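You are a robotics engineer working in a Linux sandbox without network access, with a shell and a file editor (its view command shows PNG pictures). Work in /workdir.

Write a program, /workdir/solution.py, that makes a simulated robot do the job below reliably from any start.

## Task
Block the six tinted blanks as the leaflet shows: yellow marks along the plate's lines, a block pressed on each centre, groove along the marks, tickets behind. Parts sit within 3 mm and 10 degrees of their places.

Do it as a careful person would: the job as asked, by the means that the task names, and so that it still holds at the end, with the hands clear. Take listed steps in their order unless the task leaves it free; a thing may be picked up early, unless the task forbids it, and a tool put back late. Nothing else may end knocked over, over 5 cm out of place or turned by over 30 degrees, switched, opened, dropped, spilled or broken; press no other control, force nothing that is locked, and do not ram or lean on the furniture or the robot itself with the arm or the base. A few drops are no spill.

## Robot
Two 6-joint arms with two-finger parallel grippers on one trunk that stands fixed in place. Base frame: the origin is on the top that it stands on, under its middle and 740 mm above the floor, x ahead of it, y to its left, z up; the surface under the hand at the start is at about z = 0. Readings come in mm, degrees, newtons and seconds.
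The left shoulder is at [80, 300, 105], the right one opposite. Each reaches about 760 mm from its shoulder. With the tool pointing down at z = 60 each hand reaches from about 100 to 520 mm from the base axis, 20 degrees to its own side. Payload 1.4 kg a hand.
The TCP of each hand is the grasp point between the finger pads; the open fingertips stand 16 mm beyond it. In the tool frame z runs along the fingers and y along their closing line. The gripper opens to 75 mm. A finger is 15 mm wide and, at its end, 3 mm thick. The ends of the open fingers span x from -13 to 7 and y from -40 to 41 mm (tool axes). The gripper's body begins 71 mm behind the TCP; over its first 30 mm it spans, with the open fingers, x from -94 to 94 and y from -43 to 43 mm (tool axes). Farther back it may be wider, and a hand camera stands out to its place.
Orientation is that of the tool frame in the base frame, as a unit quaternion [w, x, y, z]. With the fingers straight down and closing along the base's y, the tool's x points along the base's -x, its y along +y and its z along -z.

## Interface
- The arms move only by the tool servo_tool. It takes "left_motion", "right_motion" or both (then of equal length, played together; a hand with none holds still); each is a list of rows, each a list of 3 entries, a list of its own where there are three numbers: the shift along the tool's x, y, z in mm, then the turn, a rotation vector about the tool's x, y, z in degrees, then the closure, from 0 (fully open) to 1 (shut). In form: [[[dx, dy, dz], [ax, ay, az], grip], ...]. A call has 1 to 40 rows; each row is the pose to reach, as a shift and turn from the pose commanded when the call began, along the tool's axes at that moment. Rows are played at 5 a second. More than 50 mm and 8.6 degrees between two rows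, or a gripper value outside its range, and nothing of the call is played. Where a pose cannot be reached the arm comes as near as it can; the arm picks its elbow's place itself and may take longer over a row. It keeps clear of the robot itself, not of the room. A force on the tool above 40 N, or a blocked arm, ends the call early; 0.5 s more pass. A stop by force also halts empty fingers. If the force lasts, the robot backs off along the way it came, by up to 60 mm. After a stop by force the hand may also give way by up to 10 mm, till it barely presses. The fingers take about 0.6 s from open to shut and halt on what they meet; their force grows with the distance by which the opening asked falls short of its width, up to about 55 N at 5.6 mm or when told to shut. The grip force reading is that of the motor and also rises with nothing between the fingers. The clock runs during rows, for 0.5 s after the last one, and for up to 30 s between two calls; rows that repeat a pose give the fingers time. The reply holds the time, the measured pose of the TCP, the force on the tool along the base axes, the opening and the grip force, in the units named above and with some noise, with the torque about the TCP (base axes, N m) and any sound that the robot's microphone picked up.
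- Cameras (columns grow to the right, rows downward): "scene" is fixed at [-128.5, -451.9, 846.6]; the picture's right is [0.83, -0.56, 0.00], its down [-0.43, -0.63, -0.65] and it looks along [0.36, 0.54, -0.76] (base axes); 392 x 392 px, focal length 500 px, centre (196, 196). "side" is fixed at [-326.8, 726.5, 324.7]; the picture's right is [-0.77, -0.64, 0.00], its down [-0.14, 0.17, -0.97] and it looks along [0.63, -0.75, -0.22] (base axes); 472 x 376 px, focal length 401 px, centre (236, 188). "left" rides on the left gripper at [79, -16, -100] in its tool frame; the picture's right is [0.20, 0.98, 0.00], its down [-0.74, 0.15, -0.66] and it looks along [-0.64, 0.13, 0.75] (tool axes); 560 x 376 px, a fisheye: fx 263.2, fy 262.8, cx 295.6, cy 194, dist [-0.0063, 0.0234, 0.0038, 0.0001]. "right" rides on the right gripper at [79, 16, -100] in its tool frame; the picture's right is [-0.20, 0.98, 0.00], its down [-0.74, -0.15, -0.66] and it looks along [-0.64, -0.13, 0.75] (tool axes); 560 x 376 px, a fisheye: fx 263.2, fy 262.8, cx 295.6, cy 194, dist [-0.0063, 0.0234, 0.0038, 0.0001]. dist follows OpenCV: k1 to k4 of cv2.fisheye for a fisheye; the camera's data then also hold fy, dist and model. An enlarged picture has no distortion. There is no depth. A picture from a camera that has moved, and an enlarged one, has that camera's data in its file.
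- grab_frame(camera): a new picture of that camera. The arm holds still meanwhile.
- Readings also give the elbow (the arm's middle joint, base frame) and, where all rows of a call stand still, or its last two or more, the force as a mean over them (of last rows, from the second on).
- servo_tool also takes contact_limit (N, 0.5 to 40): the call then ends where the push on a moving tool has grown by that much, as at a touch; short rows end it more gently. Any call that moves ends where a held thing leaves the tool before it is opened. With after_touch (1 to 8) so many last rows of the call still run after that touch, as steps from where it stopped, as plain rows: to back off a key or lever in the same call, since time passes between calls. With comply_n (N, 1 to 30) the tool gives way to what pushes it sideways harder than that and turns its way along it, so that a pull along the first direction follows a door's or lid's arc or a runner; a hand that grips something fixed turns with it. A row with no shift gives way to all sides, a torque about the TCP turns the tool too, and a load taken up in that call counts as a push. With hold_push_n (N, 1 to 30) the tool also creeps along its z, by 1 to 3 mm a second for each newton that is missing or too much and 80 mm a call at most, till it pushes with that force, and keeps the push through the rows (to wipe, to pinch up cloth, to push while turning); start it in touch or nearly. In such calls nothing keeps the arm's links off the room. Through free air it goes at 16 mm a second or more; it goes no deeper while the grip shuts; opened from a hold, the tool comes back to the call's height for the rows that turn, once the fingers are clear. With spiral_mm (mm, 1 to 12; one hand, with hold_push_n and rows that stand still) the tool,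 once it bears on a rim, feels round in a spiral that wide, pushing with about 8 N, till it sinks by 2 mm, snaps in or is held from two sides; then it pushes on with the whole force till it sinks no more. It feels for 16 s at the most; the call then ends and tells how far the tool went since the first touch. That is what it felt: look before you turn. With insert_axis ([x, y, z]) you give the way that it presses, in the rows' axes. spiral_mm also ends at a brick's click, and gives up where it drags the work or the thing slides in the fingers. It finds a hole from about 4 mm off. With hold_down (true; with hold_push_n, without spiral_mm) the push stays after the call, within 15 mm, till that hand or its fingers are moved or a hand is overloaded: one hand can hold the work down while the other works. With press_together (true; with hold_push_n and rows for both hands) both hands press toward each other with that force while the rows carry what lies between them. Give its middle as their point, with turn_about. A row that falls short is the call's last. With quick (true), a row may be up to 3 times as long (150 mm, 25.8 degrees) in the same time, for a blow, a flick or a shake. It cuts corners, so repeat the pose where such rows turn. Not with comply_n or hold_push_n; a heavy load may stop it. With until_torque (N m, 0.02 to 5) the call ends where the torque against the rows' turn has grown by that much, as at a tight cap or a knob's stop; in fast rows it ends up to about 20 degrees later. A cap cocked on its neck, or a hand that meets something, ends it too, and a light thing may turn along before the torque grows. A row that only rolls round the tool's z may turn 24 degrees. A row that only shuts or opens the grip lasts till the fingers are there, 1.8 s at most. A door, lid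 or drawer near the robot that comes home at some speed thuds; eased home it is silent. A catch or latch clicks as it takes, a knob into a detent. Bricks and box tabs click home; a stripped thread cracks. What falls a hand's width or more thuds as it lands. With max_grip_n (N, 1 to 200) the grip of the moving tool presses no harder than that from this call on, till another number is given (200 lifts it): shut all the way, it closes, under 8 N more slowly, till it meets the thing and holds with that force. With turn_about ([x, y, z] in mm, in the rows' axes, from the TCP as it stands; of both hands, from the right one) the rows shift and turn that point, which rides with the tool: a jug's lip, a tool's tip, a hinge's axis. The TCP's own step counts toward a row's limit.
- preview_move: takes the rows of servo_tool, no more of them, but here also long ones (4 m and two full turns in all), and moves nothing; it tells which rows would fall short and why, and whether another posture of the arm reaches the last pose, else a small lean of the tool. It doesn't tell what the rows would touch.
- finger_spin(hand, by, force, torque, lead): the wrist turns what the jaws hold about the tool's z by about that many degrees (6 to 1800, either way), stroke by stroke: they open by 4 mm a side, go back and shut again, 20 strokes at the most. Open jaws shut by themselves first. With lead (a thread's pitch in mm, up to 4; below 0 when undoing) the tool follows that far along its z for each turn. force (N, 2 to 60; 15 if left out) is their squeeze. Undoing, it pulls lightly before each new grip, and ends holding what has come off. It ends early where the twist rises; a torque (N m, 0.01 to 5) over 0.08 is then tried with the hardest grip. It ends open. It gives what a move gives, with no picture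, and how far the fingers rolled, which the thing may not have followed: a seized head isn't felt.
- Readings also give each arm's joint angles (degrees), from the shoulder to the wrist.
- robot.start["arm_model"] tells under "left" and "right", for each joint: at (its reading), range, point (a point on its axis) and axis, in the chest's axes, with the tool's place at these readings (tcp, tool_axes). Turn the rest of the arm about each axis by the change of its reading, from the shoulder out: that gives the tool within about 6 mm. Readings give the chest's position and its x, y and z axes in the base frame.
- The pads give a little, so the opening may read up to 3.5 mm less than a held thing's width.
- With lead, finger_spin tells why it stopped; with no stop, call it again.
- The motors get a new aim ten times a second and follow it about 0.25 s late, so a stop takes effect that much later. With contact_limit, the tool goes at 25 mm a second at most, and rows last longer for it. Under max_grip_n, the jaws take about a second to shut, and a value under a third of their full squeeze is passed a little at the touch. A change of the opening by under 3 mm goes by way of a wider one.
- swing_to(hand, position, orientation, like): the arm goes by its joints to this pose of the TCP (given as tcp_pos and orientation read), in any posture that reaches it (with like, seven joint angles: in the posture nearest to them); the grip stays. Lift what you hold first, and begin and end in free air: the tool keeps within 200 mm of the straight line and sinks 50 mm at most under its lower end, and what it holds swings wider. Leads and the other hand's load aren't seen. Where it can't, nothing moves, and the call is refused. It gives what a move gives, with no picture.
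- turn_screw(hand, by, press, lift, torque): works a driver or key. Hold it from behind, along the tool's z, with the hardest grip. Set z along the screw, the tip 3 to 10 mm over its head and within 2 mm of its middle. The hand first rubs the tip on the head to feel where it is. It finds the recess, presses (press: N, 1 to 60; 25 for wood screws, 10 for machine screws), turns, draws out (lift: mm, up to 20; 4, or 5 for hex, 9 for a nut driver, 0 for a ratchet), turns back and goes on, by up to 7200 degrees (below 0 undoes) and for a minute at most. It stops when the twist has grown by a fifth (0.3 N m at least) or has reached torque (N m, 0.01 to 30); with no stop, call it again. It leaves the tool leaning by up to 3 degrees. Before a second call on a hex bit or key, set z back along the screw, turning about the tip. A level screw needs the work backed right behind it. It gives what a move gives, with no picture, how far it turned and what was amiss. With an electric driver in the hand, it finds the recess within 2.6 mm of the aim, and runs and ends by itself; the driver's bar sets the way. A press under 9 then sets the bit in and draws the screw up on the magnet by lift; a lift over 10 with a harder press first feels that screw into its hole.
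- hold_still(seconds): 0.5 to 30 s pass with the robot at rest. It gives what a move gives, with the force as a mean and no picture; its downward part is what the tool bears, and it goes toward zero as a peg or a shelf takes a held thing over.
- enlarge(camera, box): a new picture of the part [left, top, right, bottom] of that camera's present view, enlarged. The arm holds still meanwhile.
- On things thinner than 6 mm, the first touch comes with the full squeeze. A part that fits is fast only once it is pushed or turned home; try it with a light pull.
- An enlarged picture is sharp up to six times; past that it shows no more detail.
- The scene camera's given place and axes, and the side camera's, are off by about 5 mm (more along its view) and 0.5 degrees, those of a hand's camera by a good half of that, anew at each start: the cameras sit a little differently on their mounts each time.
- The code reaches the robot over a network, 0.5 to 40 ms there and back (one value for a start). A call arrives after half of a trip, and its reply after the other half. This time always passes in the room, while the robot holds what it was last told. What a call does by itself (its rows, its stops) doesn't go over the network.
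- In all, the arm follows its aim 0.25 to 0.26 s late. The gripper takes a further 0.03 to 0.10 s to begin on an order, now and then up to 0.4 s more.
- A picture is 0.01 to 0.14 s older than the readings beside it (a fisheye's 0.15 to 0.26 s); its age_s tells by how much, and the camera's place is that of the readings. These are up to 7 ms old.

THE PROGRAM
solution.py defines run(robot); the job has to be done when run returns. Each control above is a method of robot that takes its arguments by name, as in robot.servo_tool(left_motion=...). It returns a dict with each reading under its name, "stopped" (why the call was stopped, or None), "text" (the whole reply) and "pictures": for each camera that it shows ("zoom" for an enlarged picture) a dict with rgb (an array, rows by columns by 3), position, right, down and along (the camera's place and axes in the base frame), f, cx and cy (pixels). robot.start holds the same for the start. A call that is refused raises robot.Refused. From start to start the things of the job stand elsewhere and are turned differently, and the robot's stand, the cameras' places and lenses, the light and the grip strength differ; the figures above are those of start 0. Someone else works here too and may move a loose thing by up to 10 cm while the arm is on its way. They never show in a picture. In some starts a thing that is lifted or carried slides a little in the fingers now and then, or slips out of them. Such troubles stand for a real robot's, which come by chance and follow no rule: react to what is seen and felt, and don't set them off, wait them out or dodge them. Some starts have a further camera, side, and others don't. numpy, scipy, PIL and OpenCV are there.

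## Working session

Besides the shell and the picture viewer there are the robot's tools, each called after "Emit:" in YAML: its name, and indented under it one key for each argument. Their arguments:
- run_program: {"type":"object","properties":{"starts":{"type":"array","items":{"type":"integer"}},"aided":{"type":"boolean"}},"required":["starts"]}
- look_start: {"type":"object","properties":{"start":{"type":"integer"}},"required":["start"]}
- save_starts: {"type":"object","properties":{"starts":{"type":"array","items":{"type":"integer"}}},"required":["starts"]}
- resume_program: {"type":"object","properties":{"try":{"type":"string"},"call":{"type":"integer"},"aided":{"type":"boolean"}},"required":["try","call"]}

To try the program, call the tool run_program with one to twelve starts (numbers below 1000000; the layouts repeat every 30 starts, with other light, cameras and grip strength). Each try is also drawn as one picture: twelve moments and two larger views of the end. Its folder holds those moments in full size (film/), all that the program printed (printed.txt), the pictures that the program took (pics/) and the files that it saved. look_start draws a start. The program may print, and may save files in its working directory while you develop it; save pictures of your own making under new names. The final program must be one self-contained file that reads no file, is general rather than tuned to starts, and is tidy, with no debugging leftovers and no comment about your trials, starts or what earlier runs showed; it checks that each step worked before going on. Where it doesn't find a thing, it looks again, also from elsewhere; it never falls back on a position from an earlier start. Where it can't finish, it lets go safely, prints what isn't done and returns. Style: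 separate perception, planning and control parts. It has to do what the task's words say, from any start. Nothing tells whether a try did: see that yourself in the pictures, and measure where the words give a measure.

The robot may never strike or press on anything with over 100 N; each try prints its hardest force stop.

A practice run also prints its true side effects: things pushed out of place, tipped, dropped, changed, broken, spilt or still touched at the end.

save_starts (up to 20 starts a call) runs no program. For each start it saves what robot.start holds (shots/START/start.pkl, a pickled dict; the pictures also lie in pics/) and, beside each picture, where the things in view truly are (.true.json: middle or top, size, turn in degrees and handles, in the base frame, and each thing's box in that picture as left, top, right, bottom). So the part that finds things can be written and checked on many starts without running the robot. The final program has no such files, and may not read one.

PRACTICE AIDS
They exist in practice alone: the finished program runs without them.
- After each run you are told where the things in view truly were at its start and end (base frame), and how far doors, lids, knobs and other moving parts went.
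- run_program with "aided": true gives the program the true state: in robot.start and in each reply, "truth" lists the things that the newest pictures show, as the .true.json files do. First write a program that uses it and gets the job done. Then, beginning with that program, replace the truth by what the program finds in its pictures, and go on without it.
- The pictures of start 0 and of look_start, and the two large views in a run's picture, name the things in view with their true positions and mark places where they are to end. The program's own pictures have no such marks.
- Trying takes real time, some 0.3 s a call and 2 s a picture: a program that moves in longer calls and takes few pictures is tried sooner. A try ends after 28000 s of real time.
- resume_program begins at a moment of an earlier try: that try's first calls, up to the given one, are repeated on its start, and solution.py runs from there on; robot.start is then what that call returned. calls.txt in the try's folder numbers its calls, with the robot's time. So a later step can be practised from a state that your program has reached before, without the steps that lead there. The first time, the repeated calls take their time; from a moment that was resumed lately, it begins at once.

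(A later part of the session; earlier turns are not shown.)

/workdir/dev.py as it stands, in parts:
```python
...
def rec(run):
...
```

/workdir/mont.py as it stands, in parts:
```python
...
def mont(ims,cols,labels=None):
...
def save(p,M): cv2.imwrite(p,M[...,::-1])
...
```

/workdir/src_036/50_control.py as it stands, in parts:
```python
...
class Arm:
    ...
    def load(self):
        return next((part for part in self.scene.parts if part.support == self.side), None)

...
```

```bash
cd /workdir && cat src/50_control.py
```

```text
# ======================================================================================
# Control
# ======================================================================================

def reported_pose(reply, side):
    pose = shift(*reply[f"{side}_tcp_pos"])
    pose[:3, :3] = Rotation.from_quat(np.roll(reply[f"{side}_orientation"], -1)).as_matrix()
    return pose


class Arm:
    """One arm. Poses are true ones: the errors that the scene has found turn them into readings.

    The joints are springs with friction, so each is aimed a little past where it is to stop.
    By how much is learnt on the way, as a sag plus the friction against the motion.
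    """

    FRICTION = (0.23, 0.7, 0.55, 0.62, 0.42, 0.4)                  # degrees, to begin with
    STIFFNESS = np.array([1.4, 1.4, 1.4, 0.25, 0.18, 0.18])        # N m per degree
    FULL_OPENING = 75.0

    def __init__(self, robot, side, scene):
        self.robot, self.side, self.scene = robot, side, scene
        self.sign = 1 if side == "left" else -1
        self.kinematics = Kinematics(robot.start, side)
        self.mount = (inverse(reported_pose(robot.start, side))
                      @ Picture(robot.start["pictures"][side]).pose)
        self.calibrated, self.closure, self.slipped = False, 0.0, False
        self.sag, self.friction = np.zeros(6), np.array(self.FRICTION)
        self.note(robot.start)
        self.aimed = self.joints
        scene.add_arm(self)

    @property
    def pose(self):
        return self.scene.frame(self.side)

    @property
    def errors(self):
        return self.scene.state[Scene.SLOTS[self.side]]

    @property
    def load(self):
        return next((part for part in self.scene.parts if part.support == self.side), None)

    def note(self, reply):
        """Takes in a reply's readings."""
        angles = np.array(reply[f"{self.side}_joint angles"])[Kinematics.JOINTS]
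        self.joints = self.kinematics.solve(reported_pose(reply, self.side), seed=angles)[0][0]
        self.opening = reply[f"{self.side}_grip_width"]
        self.force = np.array(reply.get(f"{self.side}_mean force", reply[f"{self.side}_contact_force"]))

    def forward(self, joints):
        return self.kinematics.forward(joints, self.errors)

    def solve(self, poses):
        return self.kinematics.solve(poses, self.errors)

    def rates(self, joints, point):
        return self.kinematics.rates(joints, point, self.errors)

    def aim(self, aims, **options):
        """Plays one row for each aim of the joints."""
        for first in range(0, len(aims), 22):
            batch = np.clip(aims[first:first + 22], *(self.kinematics.limits + (0.2, -0.2)).T)
            before = self.joints
            to_tool = inverse(self.kinematics.forward(self.aimed))
            steps = [untwist(to_tool @ pose) for pose in self.kinematics.forward(batch)]
            rows = [[step[:3].tolist(), step[3:].tolist(), self.closure] for step in steps]
            try:
                reply = self.robot.servo_tool(**{f"{self.side}_motion": rows}, **options)
            except self.robot.Refused as refusal:
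                self.aimed = self.joints
                raise Setback(f"a move of the {self.side} arm was refused: {refusal}") from None
            self.note(reply)
            moved = np.abs(self.joints - before).max()
            self.scene.loosen(self.side, np.full(6, min(0.15, moved) + min(0.25, 0.006 * moved)))
            trouble = reply["stopped"] or next((key for key in reply if "out of reach" in key), None)
            self.aimed = self.joints if trouble else batch[-1]
            if trouble:
                self.slipped |= "left the tool" in trouble
                raise Setback(f"the {self.side} arm stopped: {trouble}")

    def follow(self, postures, pace=1.0, free=True):
        """Moves the joints through the postures. A move in free air teaches how they lag."""
        forward = self.kinematics.forward
        aims, here, run = [], self.joints, np.zeros(6)
        for posture in postures:
            change = (posture - here) * (np.abs(posture - here) > 0.12)
            run = np.where(run * change < 0, change, run + change)
            step = untwist(inverse(forward(here)) @ forward(posture))
            turned = max(np.linalg.norm(step[3:]), np.abs(posture - here).max())
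            count = 1 + int(max(np.linalg.norm(step[:3]) / 32, turned / 6) / pace)
            aims += list(np.linspace(here, posture, count + 1)[1:] + self.sag + np.sign(run) * self.friction)
            here = posture
        self.aim(aims + [aims[-1]])
        if free:
            short = np.clip(here - self.joints, -1.5, 1.5) * (np.abs(run) > 1.2)
            self.sag += 0.3 * short
            self.friction = np.clip(self.friction + 0.08 * short * np.sign(run), 0.1, 1.5)

    def move(self, pose, **manner):
        """Goes straight to a pose nearby, leaning where the reach demands it."""
        here = self.pose
        step = untwist(inverse(here) @ pose)
        shares = np.linspace(0, 1, 2 + int(np.linalg.norm(step[:3]) / 24))[1:]
        poses = [here @ twist(share * step) for share in shares]
        self.follow([raised(self, pose, pose[2, 3]) for pose in poses], **manner)

    def travel(self, pose):
        """Goes up, across over everything on the bench, and down to a pose."""
        self.follow(route(self, pose))

    def trim(self, pose, point):
        """The turns of shoulder and wrist that take a point of the hand where it is at a pose.

        They also bring the hand's heading there. Base and elbow stay: their steps are coarse.
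        """
        used, turns = [Kinematics.SHOULDER, *Kinematics.WRIST], np.zeros(6)
        for _ in range(3):
            here = self.forward(self.joints + turns)
            spin = Rotation.from_matrix(pose[:3, :3] @ here[:3, :3].T).as_rotvec()
            error = np.r_[carry(pose, point) - carry(here, point), spin[2]]
            rates = self.rates(self.joints + turns, carry(here, point))[np.ix_(used, [0, 1, 2, 5])]
            turns[used] += np.degrees(np.linalg.solve(rates.T, error))
        return turns

    def misaim(self, pose, point):
        """By about how many mm each wrist joint keeps a point of the hand from a pose."""
        return self.trim(pose, point) * (0, 0, 0, 4.3, 3.0, 0.6)

    def poise(self, pose, point, height):
        """Goes to the posture from which the shoulder alone lowers a point of the hand to a pose."""
        postures, room = self.solve(pose)
        if room[0] < 0.5:
            raise Setback(f"the {self.side} hand cannot reach the pose that it needs")
        lever = self.rates(postures[0], carry(pose, point))[Kinematics.SHOULDER, 2]
        postures[0, Kinematics.SHOULDER] += np.degrees(height / lever)
        self.follow(postures, pace=0.4)

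    def nudge(self, pose, point, within, height=None):
        """Taps the wrist joints until the shoulder alone can take a point of the hand to a pose.

        A joint jumps when it breaks free, so it gets short taps that grow until it moves.
        With a height, the point is kept about that far over the pose meanwhile.
        """
        rest, extra, last = self.joints + self.sag, np.zeros(6), np.zeros(6)
        for _ in range(8):
            if height and (carry(self.pose, point) - carry(pose, point))[2] < 0.6 * height:
                self.level(shift(z=height) @ pose, point)
                rest = self.joints + self.sag
            turns = np.clip(self.trim(pose, point), -0.55, 0.55) * (np.abs(self.misaim(pose, point)) > within)
            if not turns.any():
                return
            extra *= turns * last > 0
            before, last = self.joints, turns
            rest[Kinematics.WRIST] = (before + self.sag)[Kinematics.WRIST]
            self.aim([rest, rest + 2 * turns + np.sign(turns) * (self.friction + 0.15 + extra), rest + turns])
            extra += 0.2 * (np.abs(self.joints - before) < 0.4 * np.abs(turns))

    def swing(self, pose, point):
        """Raises or lowers a point of the hand to its height at a pose, by the shoulder alone."""
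        turns = self.trim(pose, point) * np.eye(6)[Kinematics.SHOULDER]
        self.follow([self.joints + turns], pace=0.12, free=False)

    def level(self, pose, point):
        """Swings, a little farther each time, until a point of the hand is at its height at a pose."""
        beyond = 0.0
        for _ in range(4):
            short = (carry(pose, point) - carry(self.pose, point))[2]
            if abs(short) < 1.3:
                return
            beyond = beyond + 1.5 * np.sign(short) if beyond * short > 0 else 0.5 * np.sign(short)
            self.swing(shift(z=beyond) @ pose, point)

    def push(self, force, point, seconds=0.4):
        """Winds up the joints so that a point of the hand presses straight down. Zero eases off."""
        torques = -force * self.rates(self.joints, carry(self.pose, point))[:, 2] / 1000
        aims = np.linspace(self.aimed, self.joints + self.sag + torques / self.STIFFNESS, 5)[1:]
        self.aim([*aims] + [aims[-1]] * round(5 * seconds))

    def set_opening(self, opening):
        """The fingers take this opening during the next move."""
        self.closure = float(np.clip(1 - opening / self.FULL_OPENING, 0, 1))

    def grip(self, opening, **options):
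        self.set_opening(opening)
        self.slipped = False
        self.aim([self.joints + self.sag] * 3, **options)
```

```bash
cd /workdir && grep -n "" runs/037_start305/log.txt | sed -n '1,40p' && echo ... && awk '/PICK #3[5-9][0-9]|PICK #4[0-9][0-9]/{f=1} f{print}' runs/037_start305/log.txt | head -130
```

```text
1:cal left True [2.4 -1.4 -0.8 -0.0 -0.1 -0.1] 0.93
2:anchor #5 plate True al 0.84 [310 42 0] [303.8 40.3 1.4]
3:anchor #7 left board True al 0.88 [311 239 6] [313.5 232.4 3.2]
4:  id #9 blank [231 226 20] grey -0.03 0.96
5:  id #10 blank [316 233 20] brown 0.30 0.99
6:  id #11 blank [398 236 20] green -0.41 1.00
7:  id #12 block [208 304 9] red 0.00 0.99
8:  id #13 block [253 307 9] red 0.00 0.98
9:  id #14 block [298 308 9] red 0.00 0.94
10:  id #15 ticket [341 299 8] green -0.49 1.00
11:  id #16 ticket [411 303 8] grey -0.04 0.98
12:  id #17 ticket [446 305 8] brown 0.32 1.00
13:cal right True [2.0 0.5 -5.0 0.0 0.0 0.1] 0.99
14:anchor #21 right board True al 0.83 [259 -132 -9] [253.0 -139.7 -6.4]
15:  id #23 blank [135 -289 0] NO 0.00
16:  id #24 blank [176 -327 0] NO 0.09
17:  id #25 blank [164 -135 20] brown 0.35 1.00
18:  id #26 blank [253 -142 20] green -0.37 0.99
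19:  id #27 blank [331 -152 20] grey -0.03 1.00
20:  id #28 block [172 -226 9] blue 0.00 0.94
21:  id #29 block [233 -216 9] blue 0.00 0.98
22:STOCK #29 ['block'] []
23:  id #32 ticket [403 115 10] NO 0.32
24:  id #33 ticket [403 -45 10] NO 0.21
25:  id #36 blank [458 341 0] NO 0.00
26:  id #37 block [384 444 0] NO 0.35
27:  id #42 blank [520 -137 0] NO 0.00
28:  id #43 blank [531 -62 0] NO 0.00
29:  id #44 blank [565 2 0] NO 0.00
30:  id #45 block [573 -9 0] NO 0.00
31:  id #46 ticket [403 35 10] NO 0.28
32:  id #47 ticket [403 -45 10] NO 0.24
33:  id #50 blank [469 333 0] NO 0.00
34:  id #51 ticket [403 115 10] NO 0.20
35:  id #54 blank [510 -184 0] NO 0.25
36:  id #55 blank [513 -147 0] NO 0.31
37:  id #56 blank [513 -110 0] NO 0.50
38:  id #57 blank [532 -17 0] NO 0.00
39:  id #58 block [506 -169 0] NO 0.00
40:  id #63 blank [125 381 0] NO 0.00
...
PICK #395 blue block right lean 0 cost 2.0 [235 -216 9] sag [-0.0 -0.2 -0.0 0.1 -0.1 -0.0] fr [0.2 0.6 0.5 0.7 0.4 0.3]
   #398 al 0.87 block 0.94 hand[1.9 -1.3 27.7 -0.3 0.1 7.1]
   #401 al 0.82 block 0.94 hand[0.5 -1.4 -0.7 0.1 0.1 0.2]
   #405 al 0.82 block 0.94 w13.6 held[0.7 -0.2 10.2]
   #409 al 0.83 block 0.94 miss[0.5 -1.9 32.7 0.3 0.1 -0.2] F[-0 0 1]
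    poise [56 33 76 68 89 -108]
   #412 al 0.81 block 0.98 miss[-2.0 -0.9 9.0 0.8 1.2 0.3] F[2 2 1]
    nudge 8x [-0.5 1.6 0.1] -> [0.4 1.1 0.1]
   #422 al 0.83 block 0.98 miss[-2.3 0.3 9.0 1.0 1.3 -0.2] F[2 1 0]
    nudge 4x [0.9 1.3 -0.1] -> [-0.1 0.2 -0.2]
   #428 al 0.82 block 1.00 miss[-1.3 0.8 9.7 1.3 0.8 -0.2] F[-1 -0 -1]
  #430 push 24 [0.4 0.6 21.6]
   #436 al 0.83 block 0.97 AT[0.3 0.9 2.6]
PICK #436 blue block right lean 0 cost 2.4 [174 -225 9] sag [-0.0 -0.2 0.0 -0.0 -0.1 0.0] fr [0.1 0.5 0.6 0.7 0.4 0.3]
   #441 al 0.79 block 0.95 hand[1.9 0.6 27.0 0.2 0.1 -3.0]
   #444 al 0.81 block 0.91 hand[-0.1 -0.2 0.4 0.1 -0.0 -0.4]
   #448 al 0.79 block 0.85 w13.6 held[-0.5 -0.1 11.8]
   #452 al 0.89 block 0.11 d[1.7 -2.6 1.1 0.0 0.0 0.1] miss[-1.8 -0.9 37.9 -0.2 -0.4 -0.2] F[1 0 2]
!! setback #452 the blue block is not where it was
STOCK #454 ['block'] [343 -47]
  id #457 blank [514 -129 0] NO 0.42
  id #458 block [506 -183 0] NO 0.00
  id #459 block [510 -138 0] NO 0.00
  id #460 block [510 -136 0] NO 0.00
  id #461 block [510 -135 0] NO 0.00
  id #462 block [512 -139 0] NO 0.00
  id #463 block [512 -138 0] NO 0.00
  id #464 block [512 -136 0] NO 0.00
  id #465 block [512 -135 0] NO 0.00
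  id #466 block [512 -133 0] NO 0.00
  id #467 block [513 -139 0] NO 0.00
  id #468 block [513 -138 0] NO 0.00
  id #469 block [513 -136 0] NO 0.00
  id #470 block [513 -135 0] NO 0.00
  id #471 block [513 -133 0] NO 0.00
  id #472 block [515 -139 0] NO 0.00
  id #473 block [515 -138 0] NO 0.00
  id #474 block [515 -136 0] NO 0.00
  id #475 block [515 -135 0] NO 0.00
  id #476 block [515 -133 0] NO 0.00
  id #477 block [516 -136 0] NO 0.00
  id #478 block [429 -130 0] NO 0.34
  id #481 blank [500 -211 0] NO 0.27
  id #482 blank [511 -125 0] NO 0.38
  id #483 blank [578 -207 0] NO 0.00
  id #484 blank [586 -143 0] NO 0.00
  id #485 block [502 -182 0] NO 0.43
  id #486 block [562 -1 0] NO 0.00
  id #487 block [578 58 0] NO 0.00
  id #488 block [428 -130 0] NO 0.28
  id #489 block [571 -208 0] NO 0.00
  id #490 block [571 -207 0] NO 0.00
  id #491 block [572 -207 0] NO 0.00
  id #492 block [572 -205 0] NO 0.00
  id #493 block [581 -148 0] NO 0.00
  id #494 ticket [404 114 10] NO 0.26
  id #495 ticket [403 34 10] NO 0.46
  id #496 ticket [403 -46 10] NO 0.56
  id #501 blank [526 -58 0] NO 0.00
  id #502 ticket [403 34 10] NO 0.31
  id #503 ticket [403 -46 10] NO 0.31
  id #506 blank [511 -170 0] NO 0.11
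  id #507 block [506 -175 0] NO 0.00
  id #508 ticket [403 -46 10] NO 0.26
  id #511 block [429 -130 0] NO 0.31
  id #512 ticket [403 -46 10] NO 0.24
  id #515 blank [455 306 8] NO 0.00
  id #516 blank [467 316 0] NO 0.00
  id #517 block [400 445 0] NO 0.25
  id #518 block [401 443 0] NO 0.26
  id #519 block [401 445 0] NO 0.25
  id #524 blank [520 -138 0] NO 0.00
  id #525 blank [531 -63 0] NO 0.00
  id #526 blank [584 50 0] NO 0.00
  id #527 block [512 -141 0] NO 0.00
  id #528 block [572 -10 0] NO 0.00
  id #529 block [428 -132 0] NO 0.23
  id #530 ticket [404 114 10] NO 0.28
  id #531 ticket [403 -46 10] NO 0.24
  id #534 blank [462 322 0] NO 0.00
  id #535 blank [497 334 0] NO 0.00
  id #536 ticket [404 114 10] NO 0.24
  id #539 blank [521 -134 0] NO 0.00
  id #540 block [430 -126 0] NO 0.58
  id #541 ticket [403 -46 10] NO 0.28
  id #544 ticket [403 34 10] NO 0.29
  id #547 blank [126 383 0] NO 0.00
  id #548 blank [339 301 21] NO 0.29
  id #549 blank [354 320 8] NO 0.00
  id #554 ticket [404 114 10] NO 0.24
  id #555 ticket [403 34 10] NO 0.23
  id #560 blank [479 307 0] NO 0.00
  id #563 block [433 -130 0] NO 0.42
  id #566 blank [502 -225 0] NO 0.30
  id #567 block [428 -133 0] NO 0.28
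  id #568 ticket [403 34 10] NO 0.20
  id #569 ticket [403 -46 10] NO 0.21
  id #572 blank [485 318 0] NO 0.00
  id #573 ticket [403 34 10] NO 0.24
  id #576 blank [66 -226 0] NO 0.00
  id #577 blank [70 -358 0] NO 0.00
  id #578 blank [233 -381 0] NO 0.16
  id #579 blank [311 -385 0] NO 0.12
!! REVIEW #579 ['the block on the back green blank']
STOCK #579 ['block', 'ticket'] []
  id #582 blank [568 -34 0] NO 0.00
  id #583 block [568 -51 0] NO 0.00
  id #584 block [427 -133 0] NO 0.29
  id #585 ticket [404 114 10] NO 0.27
  id #586 ticket [403 -46 10] NO 0.29
  id #589 ticket [343 298 8] green -0.46 0.99
  id #590 ticket [413 302 8] grey -0.03 0.97
  id #591 ticket [404 114 10] NO 0.25
  id #594 blank [519 -212 0] NO 0.00
  id #595 blank [535 -140 0] NO 0.00
  id #596 block [517 -197 0] NO 0.00
  id #597 block [525 -149 0] NO 0.00
  id #598 block [526 -146 0] NO 0.00
  id #599 block [429 -131 0] NO 0.32
  id #600 ticket [403 -46 10] NO 0.18
  id #603 ticket [403 34 10] NO 0.27
  id #606 blank [126 388 0] NO 0.00
  id #609 blank [61 -226 0] NO 0.00
  id #612 ticket [403 34 10] NO 0.23
  id #615 blank [480 307 0] NO 0.18
  id #616 ticket [448 304 8] brown 0.30 0.99
  id #619 block [431 -130 0] NO 0.40
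  id #622 blank [502 -229 0] NO 0.31
  id #623 block [428 -133 0] NO 0.27
  id #624 ticket [403 34 10] NO 0.22
```

View /workdir/runs/037_start305/film.png

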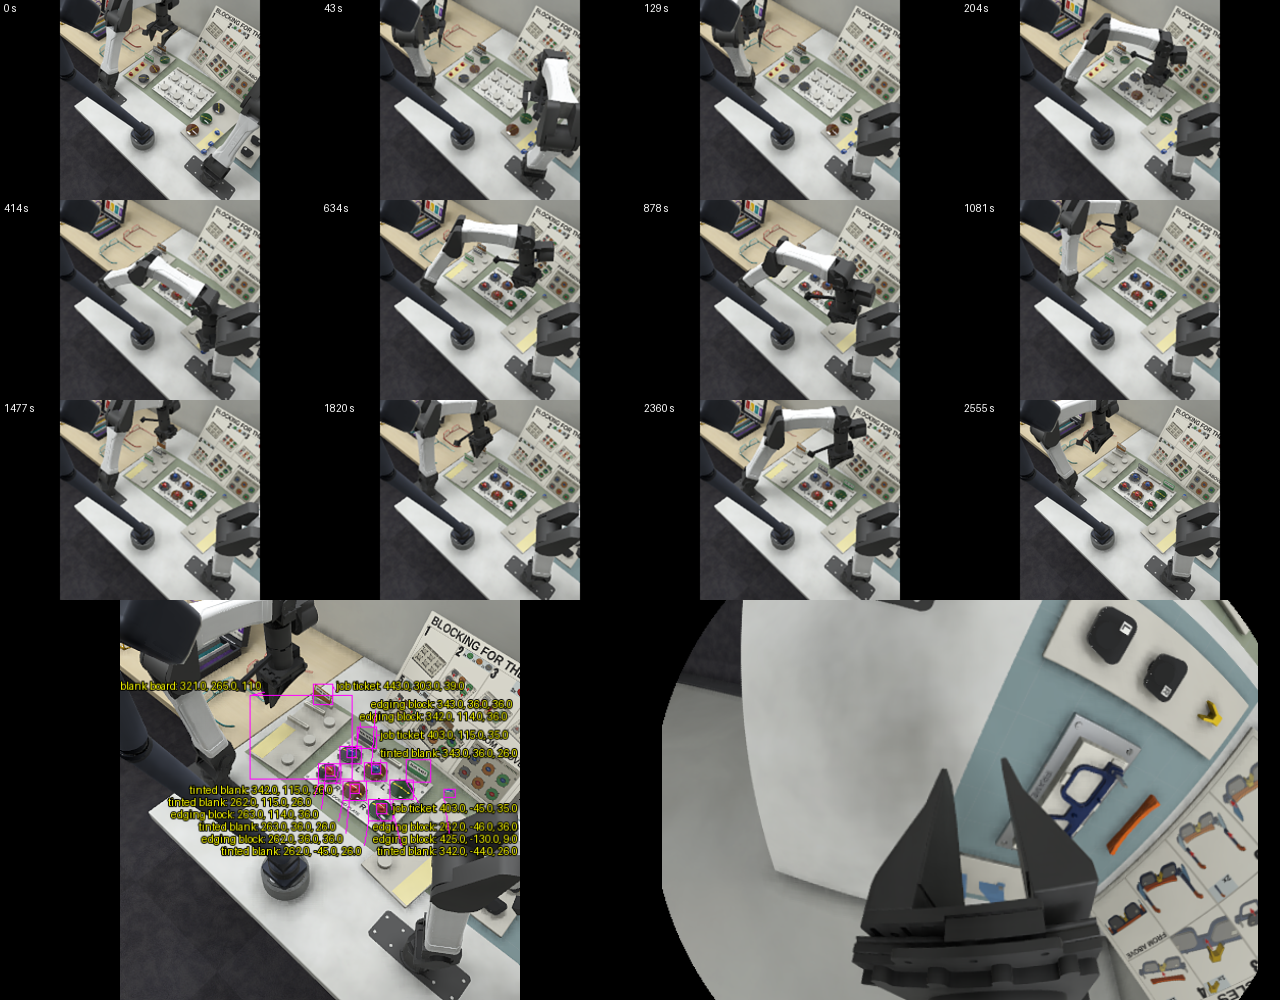

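```bash
cd /workdir && cat tx.py; python3 tx.py 037_start305 445 456; ls runs/037_start305/pics | awk -F_ '$1>=444 && $1<=480' | grep png | tr '\n' ' '; cat mont.py
```

```text
# tx.py run first last : short raw replies
from dev import *
S,C=rec(sys.argv[1])
for i in range(int(sys.argv[2]),int(sys.argv[3])+1):
    n,k,r=C[i-1]
    if n!='servo_tool': continue
    s='left' if 'left_motion' in k else 'right'
    print(i,r['time'],r[s+'_tcp_pos'],r[s+'_joint angles'],r[s+'_grip_width'],r[s+'_gripper_force'],r[s+'_contact_force'],r[s+'_torque'],[ (a,b) for a,b in r.items() if not a.startswith(('left','right','chest')) and a not in('time','text','pictures') and b])
    if len(sys.argv)>4: print(np.array([a+b for a,b,c in k[s+'_motion']])[[0,1,2,-1]])
445 529.9 [173.9, -222.3, 32.5] [22.4, -21.9, 0.0, 143.3, 56.9, 90.0, 40.0] 13.6 54.2 [1.2, 0.5, -0.2] [-0.04, -0.01, 0.01] []
446 531.7 [173.2, -223.0, 57.5] [22.2, -24.1, 0.0, 138.7, 63.5, 89.9, 39.9] 13.6 53.6 [0.9, 1.9, -1.3] [-0.01, -0.11, -0.01] []
449 537.2 [328.9, -68.7, 116.2] [44.7, 24.3, 0.0, 76.7, 76.7, 89.9, -34.2] 13.6 54.8 [-3.1, -3.1, -2.8] [0.08, -0.01, -0.05] []
450 538.6 [341.0, -41.8, 91.0] [47.0, 29.5, 0.0, 74.8, 73.2, 90.0, -42.4] 0.0 37.0 [0.7, 0.4, 1.8] [-0.02, 0.05, -0.03] []
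453 540.3 [341.2, -42.4, 90.9] [47.0, 29.5, 0.0, 74.9, 73.1, 90.0, -42.3] 27.9 0.1 [-1.1, -0.9, -0.5] [0.02, 0.01, -0.01] []
454 541.7 [341.0, -43.0, 115.3] [46.9, 29.4, 0.0, 69.4, 78.5, 90.0, -42.3] 27.9 0.0 [-2.2, -2.0, -2.2] [0.03, -0.03, 0.01] []
455 544.4 [315.6, -50.4, 138.1] [44.0, 28.4, 0.0, 65.7, 84.2, 89.9, 2.2] 27.9 0.1 [-0.8, 1.0, -1.9] [0.0, -0.04, 0.04] []
445_right.png 446_zoom.png 450_right.png 451_zoom.png 453_right.png 454_zoom.png 463_right.png 464_zoom.png 469_right.png 470_zoom.png 478_right.png 479_zoom.png import pickle,numpy as np,cv2,sys
def mont(ims,cols,labels=None):
    h=max(i.shape[0] for i in ims); w=max(i.shape[1] for i in ims)
    rows=(len(ims)+cols-1)//cols
    M=np.zeros((rows*h,cols*w,3),np.uint8)
    for k,i in enumerate(ims):
        i=np.ascontiguousarray(i)
        if labels: cv2.putText(i,str(labels[k]),(4,18),0,0.6,(255,255,0),2)
        M[k//cols*h:k//cols*h+i.shape[0],k%cols*w:k%cols*w+i.shape[1]]=i
    return M
def save(p,M): cv2.imwrite(p,M[...,::-1])
if __name__=='__main__':
    S=[pickle.load(open(f'shots/{i}/start.pkl','rb')) for i in range(12)]
    save('v/scenes.png',mont([s['pictures']['scene']['rgb'].copy() for s in S],4,list(range(12))))
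    save('v/lefts.png',mont([s['pictures']['left']['rgb'].copy() for s in S[:9]],3,list(range(9))))
```

```bash
cd /workdir && cat src/36_eyes.py src/34_spot.py
```

```text
KNOWN_SHARE, NEW_SHARE = 0.54, 0.68       # of its edges that a known part, and a new one, has to show

# How far a part may be from where it is thought to be, along and about its own axes.
STANDING_SPREADS = {"blank": (3, 3, 0.6, 0.5, 0.5, 8), "block": (3, 3, 0.6, 3, 3, 8),
                    "ticket": (1.5, 1, 1.5, 2, 0.5, 1)}
HELD_SPREADS = {"blank": [(3, 3, 3, 3, 3, 3), (6, 6, 6, 8, 8, 8)],
                "block": [(5, 5, 5, 3, 3, 3), (7, 7, 7, 8, 8, 8)],
                "ticket": [(1.8, 0.5, 1.5, 0.8, 3, 0.8), (4, 0.5, 4, 0.8, 4, 0.8), (6, 1, 6, 2, 9, 2)]}
TICKET_STANDS = ([("left board", flat(x, HOLDER_Y, -90, BOARD_TOP)) for x in BOARD_HOLDERS]
                 + [("plate", flat(SLOT_X, y, -90, PLATE_TOP)) for y in COLUMNS.values()])


def between_pads(local, kind, contact):
    """A part's pose in the hand, once the pads have centred it and squared its sides."""
    if kind == "ticket":
        spin = Rotation.align_vectors([Y * np.sign(local[1, 1])], [local[:3, 1]])[0]
    else:
        spin = Rotation.align_vectors([local[:3, 2] * (1, 0, 1)], [local[:3, 2]])[0]
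    squared = twist(np.r_[carry(local, contact * Z) * (1, 0, 1), 0, 0, 0])
    squared[:3, :3] = spin.as_matrix() @ local[:3, :3]
    return squared @ shift(z=-contact)


def near_face(view, pose):
    """The pose of a ticket's face toward the camera, or None where it is seen nearly edge-on."""
    toward = unit(carry(inverse(pose), view.eye) - 30 * Z)[1]
    return pose @ shift(y=np.sign(toward) * TICKET_THICKNESS / 2) if abs(toward) > 0.17 else None


def trace_ticket(view, stand, part=None):
    """The upright pose and the redness of a ticket that leans in a slot; None where unknown.

    Its redness counts only where its face shows, with the label paler than the card.
    """
    pose = best_trace(view, TICKET, [stand @ turn(X, lean) for lean in (0, -3.5, 3.5)],
                      STANDING_SPREADS["ticket"], part)
    if pose is None:
        return None, None
    face = near_face(view, pose)
    if face is None:
        return stand, None
    card, label = (view.colours(carry(face, points), part) for points in (TICKET_TINT, TICKET_LABEL))
    if min(len(card), len(label)) < 10 or shade(label[len(label) // 4]) - shade(card[3 * len(card) // 4]) < 0.2:
        return stand, None
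    rise = (inverse(stand) @ pose)[2, 3]
    return stand @ shift(z=rise * (abs(rise) > 3)), redness_of(card)


def trace_standing(view, kind, model, guesses, part=None):
    """The level pose and the redness of a part at about one of the guesses; None where unknown."""
    if kind == "ticket":
        return trace_ticket(view, guesses[0], part)
    pose = best_trace(view, model, guesses, STANDING_SPREADS[kind], part)
    if pose is None:
        return None, None
    level = flat(*pose[:2, 3], yaw_of(pose), guesses[0][2, 3])
    return level, redness_of(view.colours(carry(level, BLANK_TINT), part)) if kind == "blank" else 0.0


def trace_held(view, part, hand):
    """The pose of a part between the fingers, or None.

    It may have slid, so a wider search counts too, where it does clearly better.
    """
    local = between_pads(part.local, "ticket", TICKET_HEIGHT - 9) if part.kind == "ticket" else part.local
    best, needed = None, KNOWN_SHARE
    for spread in HELD_SPREADS[part.kind]:
        pose, share = view.trace(part.model, hand @ local, spread, part)
        if share > needed:
            best, needed = pose, share + 0.05
    return best


class Eyes:
    """Takes the pictures and keeps the scene up to date with them."""

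    def __init__(self, robot, scene):
        self.robot, self.scene = robot, scene

    def fixed_view(self, camera):
        picture = Picture(self.robot.grab_frame(camera=camera)["pictures"][camera])
        return View(picture, picture.pose, [])

    def grab(self, arm):
        picture = Picture(self.robot.grab_frame(camera=arm.side)["pictures"][arm.side])
        if not arm.calibrated and not arm.load and arm.opening > 60:
            self.calibrate(arm, picture)
        return picture

    def zoom(self, view, arm, points):
        """A closer view of these points, taken from where the view was."""
        wide, pixels = view.picture, view.pixels(points)
        size = np.array([wide.width, wide.height])
        half = np.clip(np.ptp(pixels, axis=0).max() / 2 + 16, 45, size.min() / 2)
        middle = np.clip((pixels.min(axis=0) + pixels.max(axis=0)) / 2, half, size - half)
        box = np.r_[middle - half, middle + half].round().astype(int).tolist()
        close = Picture(self.robot.enlarge(camera=arm.side, box=box)["pictures"]["zoom"], wide.tone)
        return View(close, view.pose @ inverse(wide.pose) @ close.pose, view.solids)

    def calibrate(self, arm, picture):
        """Finds how the camera sits on its hand, by the outline of the open fingers."""
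        def mount(state):
            return shift(*state[:3]) @ arm.mount @ twist(np.r_[0, 0, 0, state[3:]])

        edges = finger_edges(arm.opening, arm.sign)
        close = self.zoom(View(picture, arm.mount, []), arm, edges.point).picture
        fit = Tracer(close, lambda state: edges.at(inverse(mount(state))), np.zeros(6),
                     np.diag(np.square([3.5] * 3 + [0.3] * 3))).fit()
        if fit.share > 0.7:
            arm.mount, arm.calibrated = mount(fit.state), True

    def find_fixture(self, arm, name, centre):
        """Makes out a fixture where it is known to be, or else near a point. Tells whether it did."""
        picture = self.grab(arm)
        if name in self.scene.fixtures and self.scene.align(arm, picture, name):
            return True
        match, place = spot_fixture(self.scene.view(arm, picture), name, centre)
        return match > 0.2 and self.scene.anchor(name, place, arm, picture)

    def look(self, arm):
        """A view by a hand's camera, with the hand's true pose brought up to date."""
        for _ in range(2):
            picture = self.grab(arm)
            if self.scene.align(arm, picture):
                return self.scene.view(arm, picture)
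        raise Setback(f"the {arm.side} camera cannot make out the plate or a board")

    def close_on(self, view, arm, parts):
        points = [carry(self.scene.pose(part), part.model.edges.point) for part in parts]
        return self.zoom(view, arm, np.concatenate(points))

    def follow(self, arm, *parts):
        """Looks, and measures anew these parts, held or standing. Each has to be near its place."""
        parts, view = [part for part in parts if part], self.look(arm)
        close = self.close_on(view, arm, parts)
        for part in parts:
            if not self.measure(close, part):
                raise Setback(f"the {part} is not where it was", part)

    def still_there(self, arm, part):
        return self.measure(self.close_on(self.look(arm), arm, [part]), part)

    def measure(self, view, part):
        """Traces a known part anew. Tells whether it shows about where it was."""
        if part.support in self.scene.arms:
            pose = trace_held(view, part, self.scene.frame(part.support))
        else:
            pose, _ = trace_standing(view, part.kind, part.model, [self.scene.pose(part)], part)
        if pose is not None:
            self.scene.put(part, pose, part.support)
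        return pose is not None

    def discover(self, view, arm, centre, half):
        """Adds to the scene the parts that stand within half of a point and are not yet known."""
        searches = [("blank", None, BLANK, darkness, BLANK_RADIUS, BLANK_RIM)]
        searches += [("block", colour, model, block_colour(colour), 11, 7) for colour, model in BLOCKS.items()]
        for kind, colour, model, measure, radius, height in searches:
            for spot in spot_discs(view, centre, half, 22, measure, radius):
                for point in self.footings(view, np.r_[spot, 22], height):
                    if self.is_known(kind, point):
                        break
                    guesses = [flat(*point[:2], yaw, point[2]) for yaw in range(0, 180, 20)]
                    if self.identify(view, arm, kind, colour, model, guesses):
                        break
        for name, local in TICKET_STANDS:
            if name in self.scene.fixtures:
                pose = self.scene.frame(name) @ local
                shows = view.sees(carry(pose, [(x, 0, 45) for x in (-25, 0, 25)]), only=self.scene.arms)
                if distance(pose, shift(*centre)) < half and shows.all() and near_face(view, pose) is not None:
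                    if not self.is_known("ticket", pose[:3, 3]):
                        self.identify(view, arm, "ticket", None, TICKET, [pose])

    def footings(self, view, spot, height):
        """Where a part could stand that shows at a spot, this high over its underside."""
        levels = np.arange(31.0, -1, -0.5)
        shares = (levels + height - view.eye[2]) / (spot[2] - view.eye[2])
        points = view.eye[:2] + shares[:, None] * (spot - view.eye)[:2]
        floors = self.scene.floors(points)
        return np.c_[points, floors][(floors >= levels) & (floors < levels + 0.5)]

    def is_known(self, kind, point):
        """Whether a known part stands so near a point that no other of its kind could be there."""
        within = {"blank": 45, "block": 17, "ticket": 15}[kind]
        return any(distance(self.scene.pose(part), shift(*point)) < within for part in self.scene.all_of(kind))

    def identify(self, view, arm, kind, colour, model, guesses):
        """Looks closely at a place, and adds the part if it is there."""
        close = self.zoom(view, arm, carry(guesses[0], model.edges.point))
        pose, redness = trace_standing(close, kind, model, guesses)
        if pose is None and kind == "blank":
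            pose, redness = trace_standing(close, kind, BLOCKED_BLANK, guesses)
        if redness is None or self.is_known(kind, pose[:3, 3]):
            return False
        part = Part(kind, colour, model, "plate", pose, redness)
        self.scene.put(part, pose)
        self.scene.add_part(part)
        view.solids += [(part, solid.at(pose)) for solid in model.solids]
        return True


def grid_about(centre, half, pitch):
    xs, ys = (middle + np.arange(-round(h / pitch), round(h / pitch) + 1) * pitch
              for middle, h in zip(centre, np.broadcast_to(half, 2)))
    return np.dstack(np.meshgrid(xs, ys, indexing="ij"))


def high_pass(image, seen, sigma):
    weight = seen.astype(np.float32)
    local = cv2.GaussianBlur(image * weight, (0, 0), sigma)
    return weight * (image - local / (cv2.GaussianBlur(weight, (0, 0), sigma) + 1e-3))


def shade(rgb):
    return np.log(rgb.mean(axis=-1) + 0.05)


def hue(rgb, high, low):
    """By how much the colour channels named high exceed those named low."""
    levels = np.log(rgb + 0.05)
    return levels[..., high].min(axis=-1) - levels[..., low].max(axis=-1)


def inside(x, y, xs, ys):
    return (x > xs[0]) & (x < xs[1]) & (y > ys[0]) & (y < ys[1])


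def plate_sketch(x, y):
    """The plate from above, as layers of (height, what to measure, its usual range, drawing)."""
    slab = inside(x, y, *PLATE_OUTLINE) * 1.0
    ink = 0.4 * inside(x, y, (-81, -73), (-48, 48))
    ink += (np.abs(np.abs(x) - 40) < 0.5) * (np.abs(wrap(y, 80)) > 20) * slab
    for row in (y, y + 80):
        ink += inside(x, row, (19, 33), (42.5, 45)) | inside(x, row, (18.5, 21), (33, 45))
        ink += 0.7 * inside(x, row, (-61, -47), (33, 46))
    return [(PLATE_TOP, shade, 0.15, slab - ink), (PLATE_TOP, lambda c: hue(c, [1], [0]), 0.05, -slab)]


def board_sketch(x, y):
    blanks = sum(np.hypot(x - seat, y) < BLANK_RADIUS for seat in BOARD_SEATS)
    return [(BOARD_SEAT_TOP + BLANK_RIM, shade, 0.6, -1.0 * blanks),
            (LINER_TOP, lambda c: hue(c, [0, 1], [2]), 0.15, inside(x, y, *LINER) * 1.0)]


SKETCHES = {"plate": plate_sketch, "left board": board_sketch,
            "right board": lambda x, y: board_sketch(x, -y)}


BENCH = (330.0, 200.0), (300.0, 600.0)        # middle and half size of the area searched
BESIDE = {"left board": (-30, 200), "right board": (-30, -200)}      # about where, from the plate
PITCH = 2.5


def match_sketch(view, name, grid):
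    """For each point of the grid, how well a fixture's sketch matches there, and at which yaw."""
    border, sigma = 56, 5
    fine = grid_about((0, 0), border * PITCH, PITCH / 3)
    layers = []
    for z, measure, usual, _ in SKETCHES[name](fine[..., 0], fine[..., 1]):
        rgb, seen = view.from_above(grid, z)
        layer = np.clip(high_pass(measure(rgb), seen, sigma) / usual, -1, 1)
        layers.append(np.pad(layer, border))
    yaws, matches = np.arange(-24, 25, 3), []
    for yaw in yaws:
        local = fine @ turn(Z, yaw)[:2, :2]
        match = 0
        for layer, (*_, drawing) in zip(layers, SKETCHES[name](local[..., 0], local[..., 1])):
            drawing = cv2.resize(drawing.astype(np.float32), (2 * border + 1,) * 2,
                                 interpolation=cv2.INTER_AREA)
            drawing -= cv2.GaussianBlur(drawing, (0, 0), sigma)
            match = match + cv2.matchTemplate(layer, drawing, cv2.TM_CCOEFF_NORMED) / len(layers)
        matches.append(match)
    return np.max(matches, axis=0), yaws[np.argmax(matches, axis=0)]


def spot_fixture(view, name, centre):
    """The best match of one fixture near a point: (match, (x, y, yaw))."""
    grid = grid_about(centre, 240, PITCH)
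    match, yaw = match_sketch(view, name, grid)
    cell = np.unravel_index((match * (np.abs(grid - centre).max(axis=-1) < 120)).argmax(), match.shape)
    return float(match[cell]), (*grid[cell], yaw[cell])


def spot_fixtures(view):
    """The best match of the plate with a board on either side: {name: (x, y, yaw)}."""
    grid = grid_about(*BENCH, PITCH)
    maps = {name: match_sketch(view, name, grid) for name in SKETCHES}
    window = np.array([300.0, 150.0])
    total = maps["plate"][0].copy()
    for name, offset in BESIDE.items():
        nearby = ndimage.maximum_filter(maps[name][0], (window / PITCH).astype(int))
        total += ndimage.shift(nearby, -np.divide(offset, PITCH), order=0)
    cells = {"plate": np.unravel_index(total.argmax(), total.shape)}
    for name, offset in BESIDE.items():
        near = (np.abs(grid - grid[cells["plate"]] - offset) <= window / 2).all(axis=-1)
        cells[name] = np.unravel_index((maps[name][0] * near).argmax(), total.shape)
    return {name: (*grid[cell], maps[name][1][cell]) for name, cell in cells.items()}


def spot_discs(view, centre, half, z, measure, radius):
    """The middles (x, y) of the patches of about that radius in which the measure is high."""
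    pitch = radius / 8
    grid = grid_about(centre, half + 2 * radius, pitch)
    rgb, seen = view.from_above(grid, z)
    level, seen = np.clip(measure(rgb), 0, 1), seen.astype(np.float32)
    away = np.linalg.norm(grid_about((0, 0), 2 * radius, pitch), axis=-1) / radius

    def mean(mask):
        kernel = mask.astype(np.float32) / mask.sum()
        return cv2.filter2D(level * seen, -1, kernel) / np.maximum(cv2.filter2D(seen, -1, kernel), 0.6)

    contrast = mean(away < 0.95) - mean((away > 1.2) & (away < 1.7))
    peaks = (contrast > 0.35) & (contrast == ndimage.maximum_filter(contrast, 15))
    return [point for point in grid[peaks] if np.abs(point - centre).max() < half]


def darkness(rgb):
    return (0.55 - rgb.mean(axis=-1)) / 0.2


def block_colour(colour):
    """A measure that is high on such a block. Red has to be redder than a brown blank."""
    high, low, least = ([0], [1, 2], 0.35) if colour == "red" else ([2], [0, 1], 0.15)
    return lambda rgb: (hue(rgb, high, low) - least) / 0.25


def redness_of(colours):
    """How red a tint is, by the darker half of its colours, which is free of glare; or None."""
    if len(colours) < 10:
        return None
    return float(hue(np.median(colours[:len(colours) // 2], axis=0), [0], [1]))


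def best_trace(view, model, guesses, spread, part=None):
    """The pose that traces best from several guesses, or None if none of them does."""
    traces = [view.trace(model, guess, spread, part) for guess in guesses]
    pose, share = max(traces, key=lambda trace: trace[1])
    return pose if share > (KNOWN_SHARE if part else NEW_SHARE) else None
```

```bash
cd /workdir && python3 - <<'E'
import cv2,glob,pickle
from mont import mont,save
from dev import *
S,C=rec('037_start305')
for i in (449,450): print(C[i-1][2]['text'][:900]); print()
d='runs/037_start305/pics/'
fs=sorted(glob.glob(d+'*.png'),key=lambda f:int(f.split('/')[-1].split('_')[0]))
sel=[f for f in fs if 445<=int(f.split('/')[-1].split('_')[0])<=500]
print([f.split('/')[-1] for f in sel])
E
sed -n 1,5p runs/037_start305/calls.txt; sed -n 445,480p runs/037_start305/calls.txt | cut -c1-120
```

```text
time: 537.2
left_tcp_pos: [208.1, 416.5, 155.7]
left_orientation: [-0.003, -0.33, 0.944, 0.029]
left_contact_force: [-0.6, 0.6, -0.2]
left_torque: [0.0, -0.05, -0.03]
left_grip_width: 28.2
left_gripper_force: 0.1
left_joint angles: [-36.0, -8.9, 0.0, 105.7, 82.6, 93.2, 2.6]
left_elbow: [43.0, 288.2, 365.9]
right_tcp_pos: [328.9, -68.7, 116.2]
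right_orientation: [0.021, -0.635, 0.772, 0.002]
right_contact_force: [-3.1, -3.1, -2.8]
right_torque: [0.08, -0.01, -0.05]
right_grip_width: 13.6
right_gripper_force: 54.8
right_joint angles: [44.7, 24.3, 0.0, 76.7, 76.7, 89.9, -34.2]
right_elbow: [151.0, -209.8, 345.9]
right joints allow a turn about the tool's z of: [160.0, -80.0]
chest position: [-0.3, 0.1, 105.2]
chest axes: [[1.0, 0.0, 0.0], [0.0, 1.0, 0.0], [0.0, 0.0, 1.0]]

time: 538.6
left_tcp_pos: [208.1, 416.5, 155.8]
left_orientation: [-0.003, -0.33, 0.944, 0.029]
left_contact_force: [0.4, 0.1, -0.1]
left_torque: [0.05, 0.0, -0.05]
left_grip_width: 28.2
left_gripper_force: 0.2
left_joint angles: [-36.0, -8.9, 0.0, 105.7, 82.6, 93.2, 2.6]
left_elbow: [43.0, 288.2, 365.9]
right_tcp_pos: [341.0, -41.8, 91.0]
right_orientation: [0.022, -0.703, 0.711, 0.001]
right_contact_force: [0.7, 0.4, 1.8]
right_torque: [-0.02, 0.05, -0.03]
right_grip_width: 0.0
right_gripper_force: 37.0
right_joint angles: [47.0, 29.5, 0.0, 74.8, 73.2, 90.0, -42.4]
right_elbow: [162.1, -190.0, 335.0]
right joints allow a turn about the tool's z of: [170.0, -70.0]
chest position: [-0.3, 0.1, 105.2]
chest axes: [[1.0, 0.0, 0.0], [0.0, 1.0, 0.0], [0.0, 0.0, 1.0]]

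['445_right.png', '446_zoom.png', '450_right.png', '451_zoom.png', '453_right.png', '454_zoom.png', '463_right.png', '464_zoom.png', '469_right.png', '470_zoom.png', '478_right.png', '479_zoom.png', '483_right.png', '484_zoom.png', '486_right.png', '487_zoom.png', '490_right.png', '491_zoom.png', '494_right.png', '495_zoom.png', '500_right.png']
1 0.1 s grab_frame
2 4.5 s servo_tool
3 7.7 s servo_tool
4 7.7 s grab_frame
5 7.8 s enlarge
445 529.9 s servo_tool
446 531.7 s servo_tool
447 531.7 s grab_frame
448 532.0 s enlarge
449 537.2 s servo_tool
450 538.6 s servo_tool
451 538.6 s grab_frame
452 539.0 s enlarge
453 540.3 s servo_tool
454 541.7 s servo_tool
455 544.4 s servo_tool
456 544.5 s grab_frame
457 544.9 s enlarge
458 545.3 s enlarge
459 545.4 s enlarge
460 545.5 s enlarge
461 545.5 s enlarge
462 545.6 s enlarge
463 545.7 s enlarge
464 545.8 s enlarge
465 545.9 s enlarge
466 546.1 s enlarge
467 546.2 s enlarge
468 546.3 s enlarge
469 546.4 s enlarge
470 546.5 s enlarge
471 546.6 s enlarge
472 546.7 s enlarge
473 546.8 s enlarge
474 546.9 s enlarge
475 547.0 s enlarge
476 547.1 s enlarge
477 547.2 s enlarge
478 547.3 s enlarge
479 549.7 s servo_tool
480 549.7 s grab_frame
```

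```bash
cd /workdir && cat dev.py | head -60; python3 - <<'E'
import cv2,glob,pickle
from mont import mont,save
from dev import *
S,C=rec('037_start305')
d='runs/037_start305/pics/'
fs=sorted(glob.glob(d+'*.png'),key=lambda f:int(f.split('/')[-1].split('_')[0]))
print([f.split('/')[-1] for f in fs if 440<int(f.split('/')[-1].split('_')[0])<720])
E
```

```text
import glob,pickle,json,types,sys
def source(): return ''.join(open(f).read() for f in sorted(glob.glob('/workdir/src/*.py')))
open('/workdir/_sol.py','w').write(source())
import importlib; sys.dont_write_bytecode=True
from _sol import *
from mont import mont,save
np.set_printoptions(precision=2,suppress=True,linewidth=200)
def start(i): return pickle.load(open(f'/workdir/shots/{i}/start.pkl','rb'))
def truth(i): return json.load(open(f'/workdir/shots/{i}/pics/000_scene.true.json'))['things']
def draw(pic,edges,found=None,s=1,im=None):
    if im is None: im=cv2.resize((255*np.clip(pic.rgb/255,0,1)**.8).astype(np.uint8),None,fx=s,fy=s,interpolation=cv2.INTER_CUBIC)
    for k,p in enumerate(pic.project(edges.point)):
        if np.isfinite(p).all() and abs(p).max()<3000: cv2.circle(im,tuple(int(round(v)) for v in ((p+.5)*s-.5)*16),15,(0,255,255) if found is None or found[k] else (255,0,255),-1,cv2.LINE_AA,4)
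    return im
def readpose(r,h):
    q=r[h+'_orientation'];T=shift(*r[h+'_tcp_pos']);T[:3,:3]=Rotation.from_quat([*q[1:],q[0]]).as_matrix();return T
def rec(run):
    d=sorted(glob.glob(f'/workdir/runs/*{run}*') if isinstance(run,str) else glob.glob(f'/workdir/runs/*_start{run}'))[-1]
    S,C=pickle.load(open(d+'/rec.pkl','rb'))
    files=iter(sorted((f for f in glob.glob(d+'/pics/*.png') if '/000_' not in f),key=lambda f:int(f.split('/')[-1].split('_')[0])))
    for r in [S]+[c[2] for c in C]:
        if isinstance(r,dict):
            for k,p in (r.get('pictures') or {}).items():
                p['rgb']=cv2.imdecode(p['rgb'],1) if p['rgb'] is not None else cv2.imread(f'{d}/pics/000_{k}.png' if r is S else next(files))[...,::-1].copy()
    return S,C
class End(BaseException): pass
class Replay:
    class Refused(Exception): pass
    def __init__(s,run): s.start,s.C=rec(run);s.i=0
    def __getattr__(s,name):
        def g(**kw):
            if s.i>=len(s.C) or s.C[s.i][0]!=name: raise End(s.i,name)
            s.i+=1;r=s.C[s.i-1][2]
            if isinstance(r,tuple): raise s.Refused(r[1])
            return r
        return g
['441_right.png', '442_zoom.png', '445_right.png', '446_zoom.png', '450_right.png', '451_zoom.png', '453_right.png', '454_zoom.png', '463_right.png', '464_zoom.png', '469_right.png', '470_zoom.png', '478_right.png', '479_zoom.png', '483_right.png', '484_zoom.png', '486_right.png', '487_zoom.png', '490_right.png', '491_zoom.png', '494_right.png', '495_zoom.png', '500_right.png', '501_zoom.png', '502_zoom.png', '503_zoom.png', '504_zoom.png', '505_zoom.png', '506_zoom.png', '507_zoom.png', '508_zoom.png', '509_zoom.png', '510_zoom.png', '511_zoom.png', '512_zoom.png', '513_zoom.png', '514_zoom.png', '515_zoom.png', '516_zoom.png', '517_zoom.png', '518_zoom.png',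 '519_zoom.png', '520_zoom.png', '521_zoom.png', '522_zoom.png', '524_right.png', '525_zoom.png', '526_zoom.png', '527_zoom.png', '528_zoom.png', '529_zoom.png', '530_zoom.png', '531_zoom.png', '532_zoom.png', '533_zoom.png', '534_zoom.png', '535_zoom.png', '536_zoom.png', '537_zoom.png', '538_zoom.png', '539_zoom.png', '540_zoom.png', '542_right.png', '544_right.png', '545_zoom.png', '546_zoom.png', '547_zoom.png', '549_right.png', '550_zoom.png', '551_zoom.png', '552_zoom.png', '555_right.png', '556_zoom.png', '557_zoom.png', '559_right.png', '560_zoom.png', '561_zoom.png', '562_zoom.png', '563_zoom.png', '564_zoom.png', '566_right.png', '568_right.png', '569_zoom.png', '570_zoom.png', '571_zoom.png', '572_zoom.png', '573_zoom.png', '574_zoom.png', '575_zoom.png', '576_zoom.png', '578_right.png', '579_zoom.png', '580_zoom.png', '581_zoom.png', '583_right.png', '584_zoom.png', '585_zoom.png', '586_zoom.png', '588_right.png', '589_zoom.png', '592_right.png', '593_zoom.png', '594_zoom.png', '595_zoom.png', '597_right.png', '599_right.png', '600_zoom.png', '601_zoom.png', '605_left.png', '606_zoom.png', '608_left.png', '609_zoom.png', '612_left.png', '613_zoom.png', '614_zoom.png', '615_zoom.png', '616_zoom.png', '618_left.png', '619_zoom.png', '620_zoom.png', '622_left.png', '623_zoom.png', '624_zoom.png', '625_zoom.png', '626_zoom.png', '628_left.png', '629_zoom.png', '630_zoom.png', '631_zoom.png', '632_zoom.png', '633_zoom.png', '635_left.png', '636_zoom.png', '637_zoom.png', '638_zoom.png', '640_left.png', '641_zoom.png', '642_zoom.png', '643_zoom.png', '644_zoom.png', '645_zoom.png', '646_zoom.png', '647_zoom.png', '650_left.png', '651_zoom.png', '653_left.png', '654_zoom.png', '656_left.png', '657_zoom.png', '659_left.png', '660_zoom.png', '662_left.png', '663_zoom.png',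 '664_zoom.png', '666_left.png', '667_zoom.png', '669_left.png', '670_zoom.png', '671_zoom.png', '672_zoom.png', '673_zoom.png', '676_left.png', '677_zoom.png', '679_left.png', '680_zoom.png', '681_zoom.png', '682_zoom.png', '683_zoom.png', '685_left.png', '686_zoom.png', '687_zoom.png', '689_left.png', '691_left.png', '692_zoom.png', '694_left.png', '695_zoom.png', '697_left.png', '698_zoom.png', '699_zoom.png', '701_left.png', '702_zoom.png', '705_left.png', '706_zoom.png', '707_zoom.png', '709_left.png', '710_zoom.png', '711_zoom.png', '712_zoom.png', '714_left.png', '715_zoom.png', '717_left.png', '718_zoom.png', '719_zoom.png']
```

```bash
cd /workdir && ls runs/037_start305/pics/*.png | wc -l; grep -c -E "grab_frame|enlarge" runs/037_start305/calls.txt; python3 - <<'E'
import cv2,glob,pickle,json
from mont import mont,save
d='runs/037_start305/pics/'
fs=sorted(glob.glob(d+'*.png'),key=lambda f:int(f.split('/')[-1].split('_')[0]))
print(json.load(open(fs[400].replace('.png','.json'))))
sel=[f for f in fs if 494<=int(f.split('/')[-1].split('_')[0])<=545]
ims=[cv2.resize(cv2.imread(f)[...,::-1],(200,160)) for f in sel]
save('v/a.png',mont(ims,8,[f.split('/')[-1][:3] for f in sel]))
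E
```

```text
1576
1572
{'position': [215.1, 125.0, 240.9], 'right': [-0.2242, 0.9739, 0.0357], 'down': [0.7314, 0.1439, 0.6667], 'along': [0.6441, 0.1756, -0.7445], 'f': 1195.3, 'cx': -382.3, 'cy': 357.2, 'age_s': 0.191}
```

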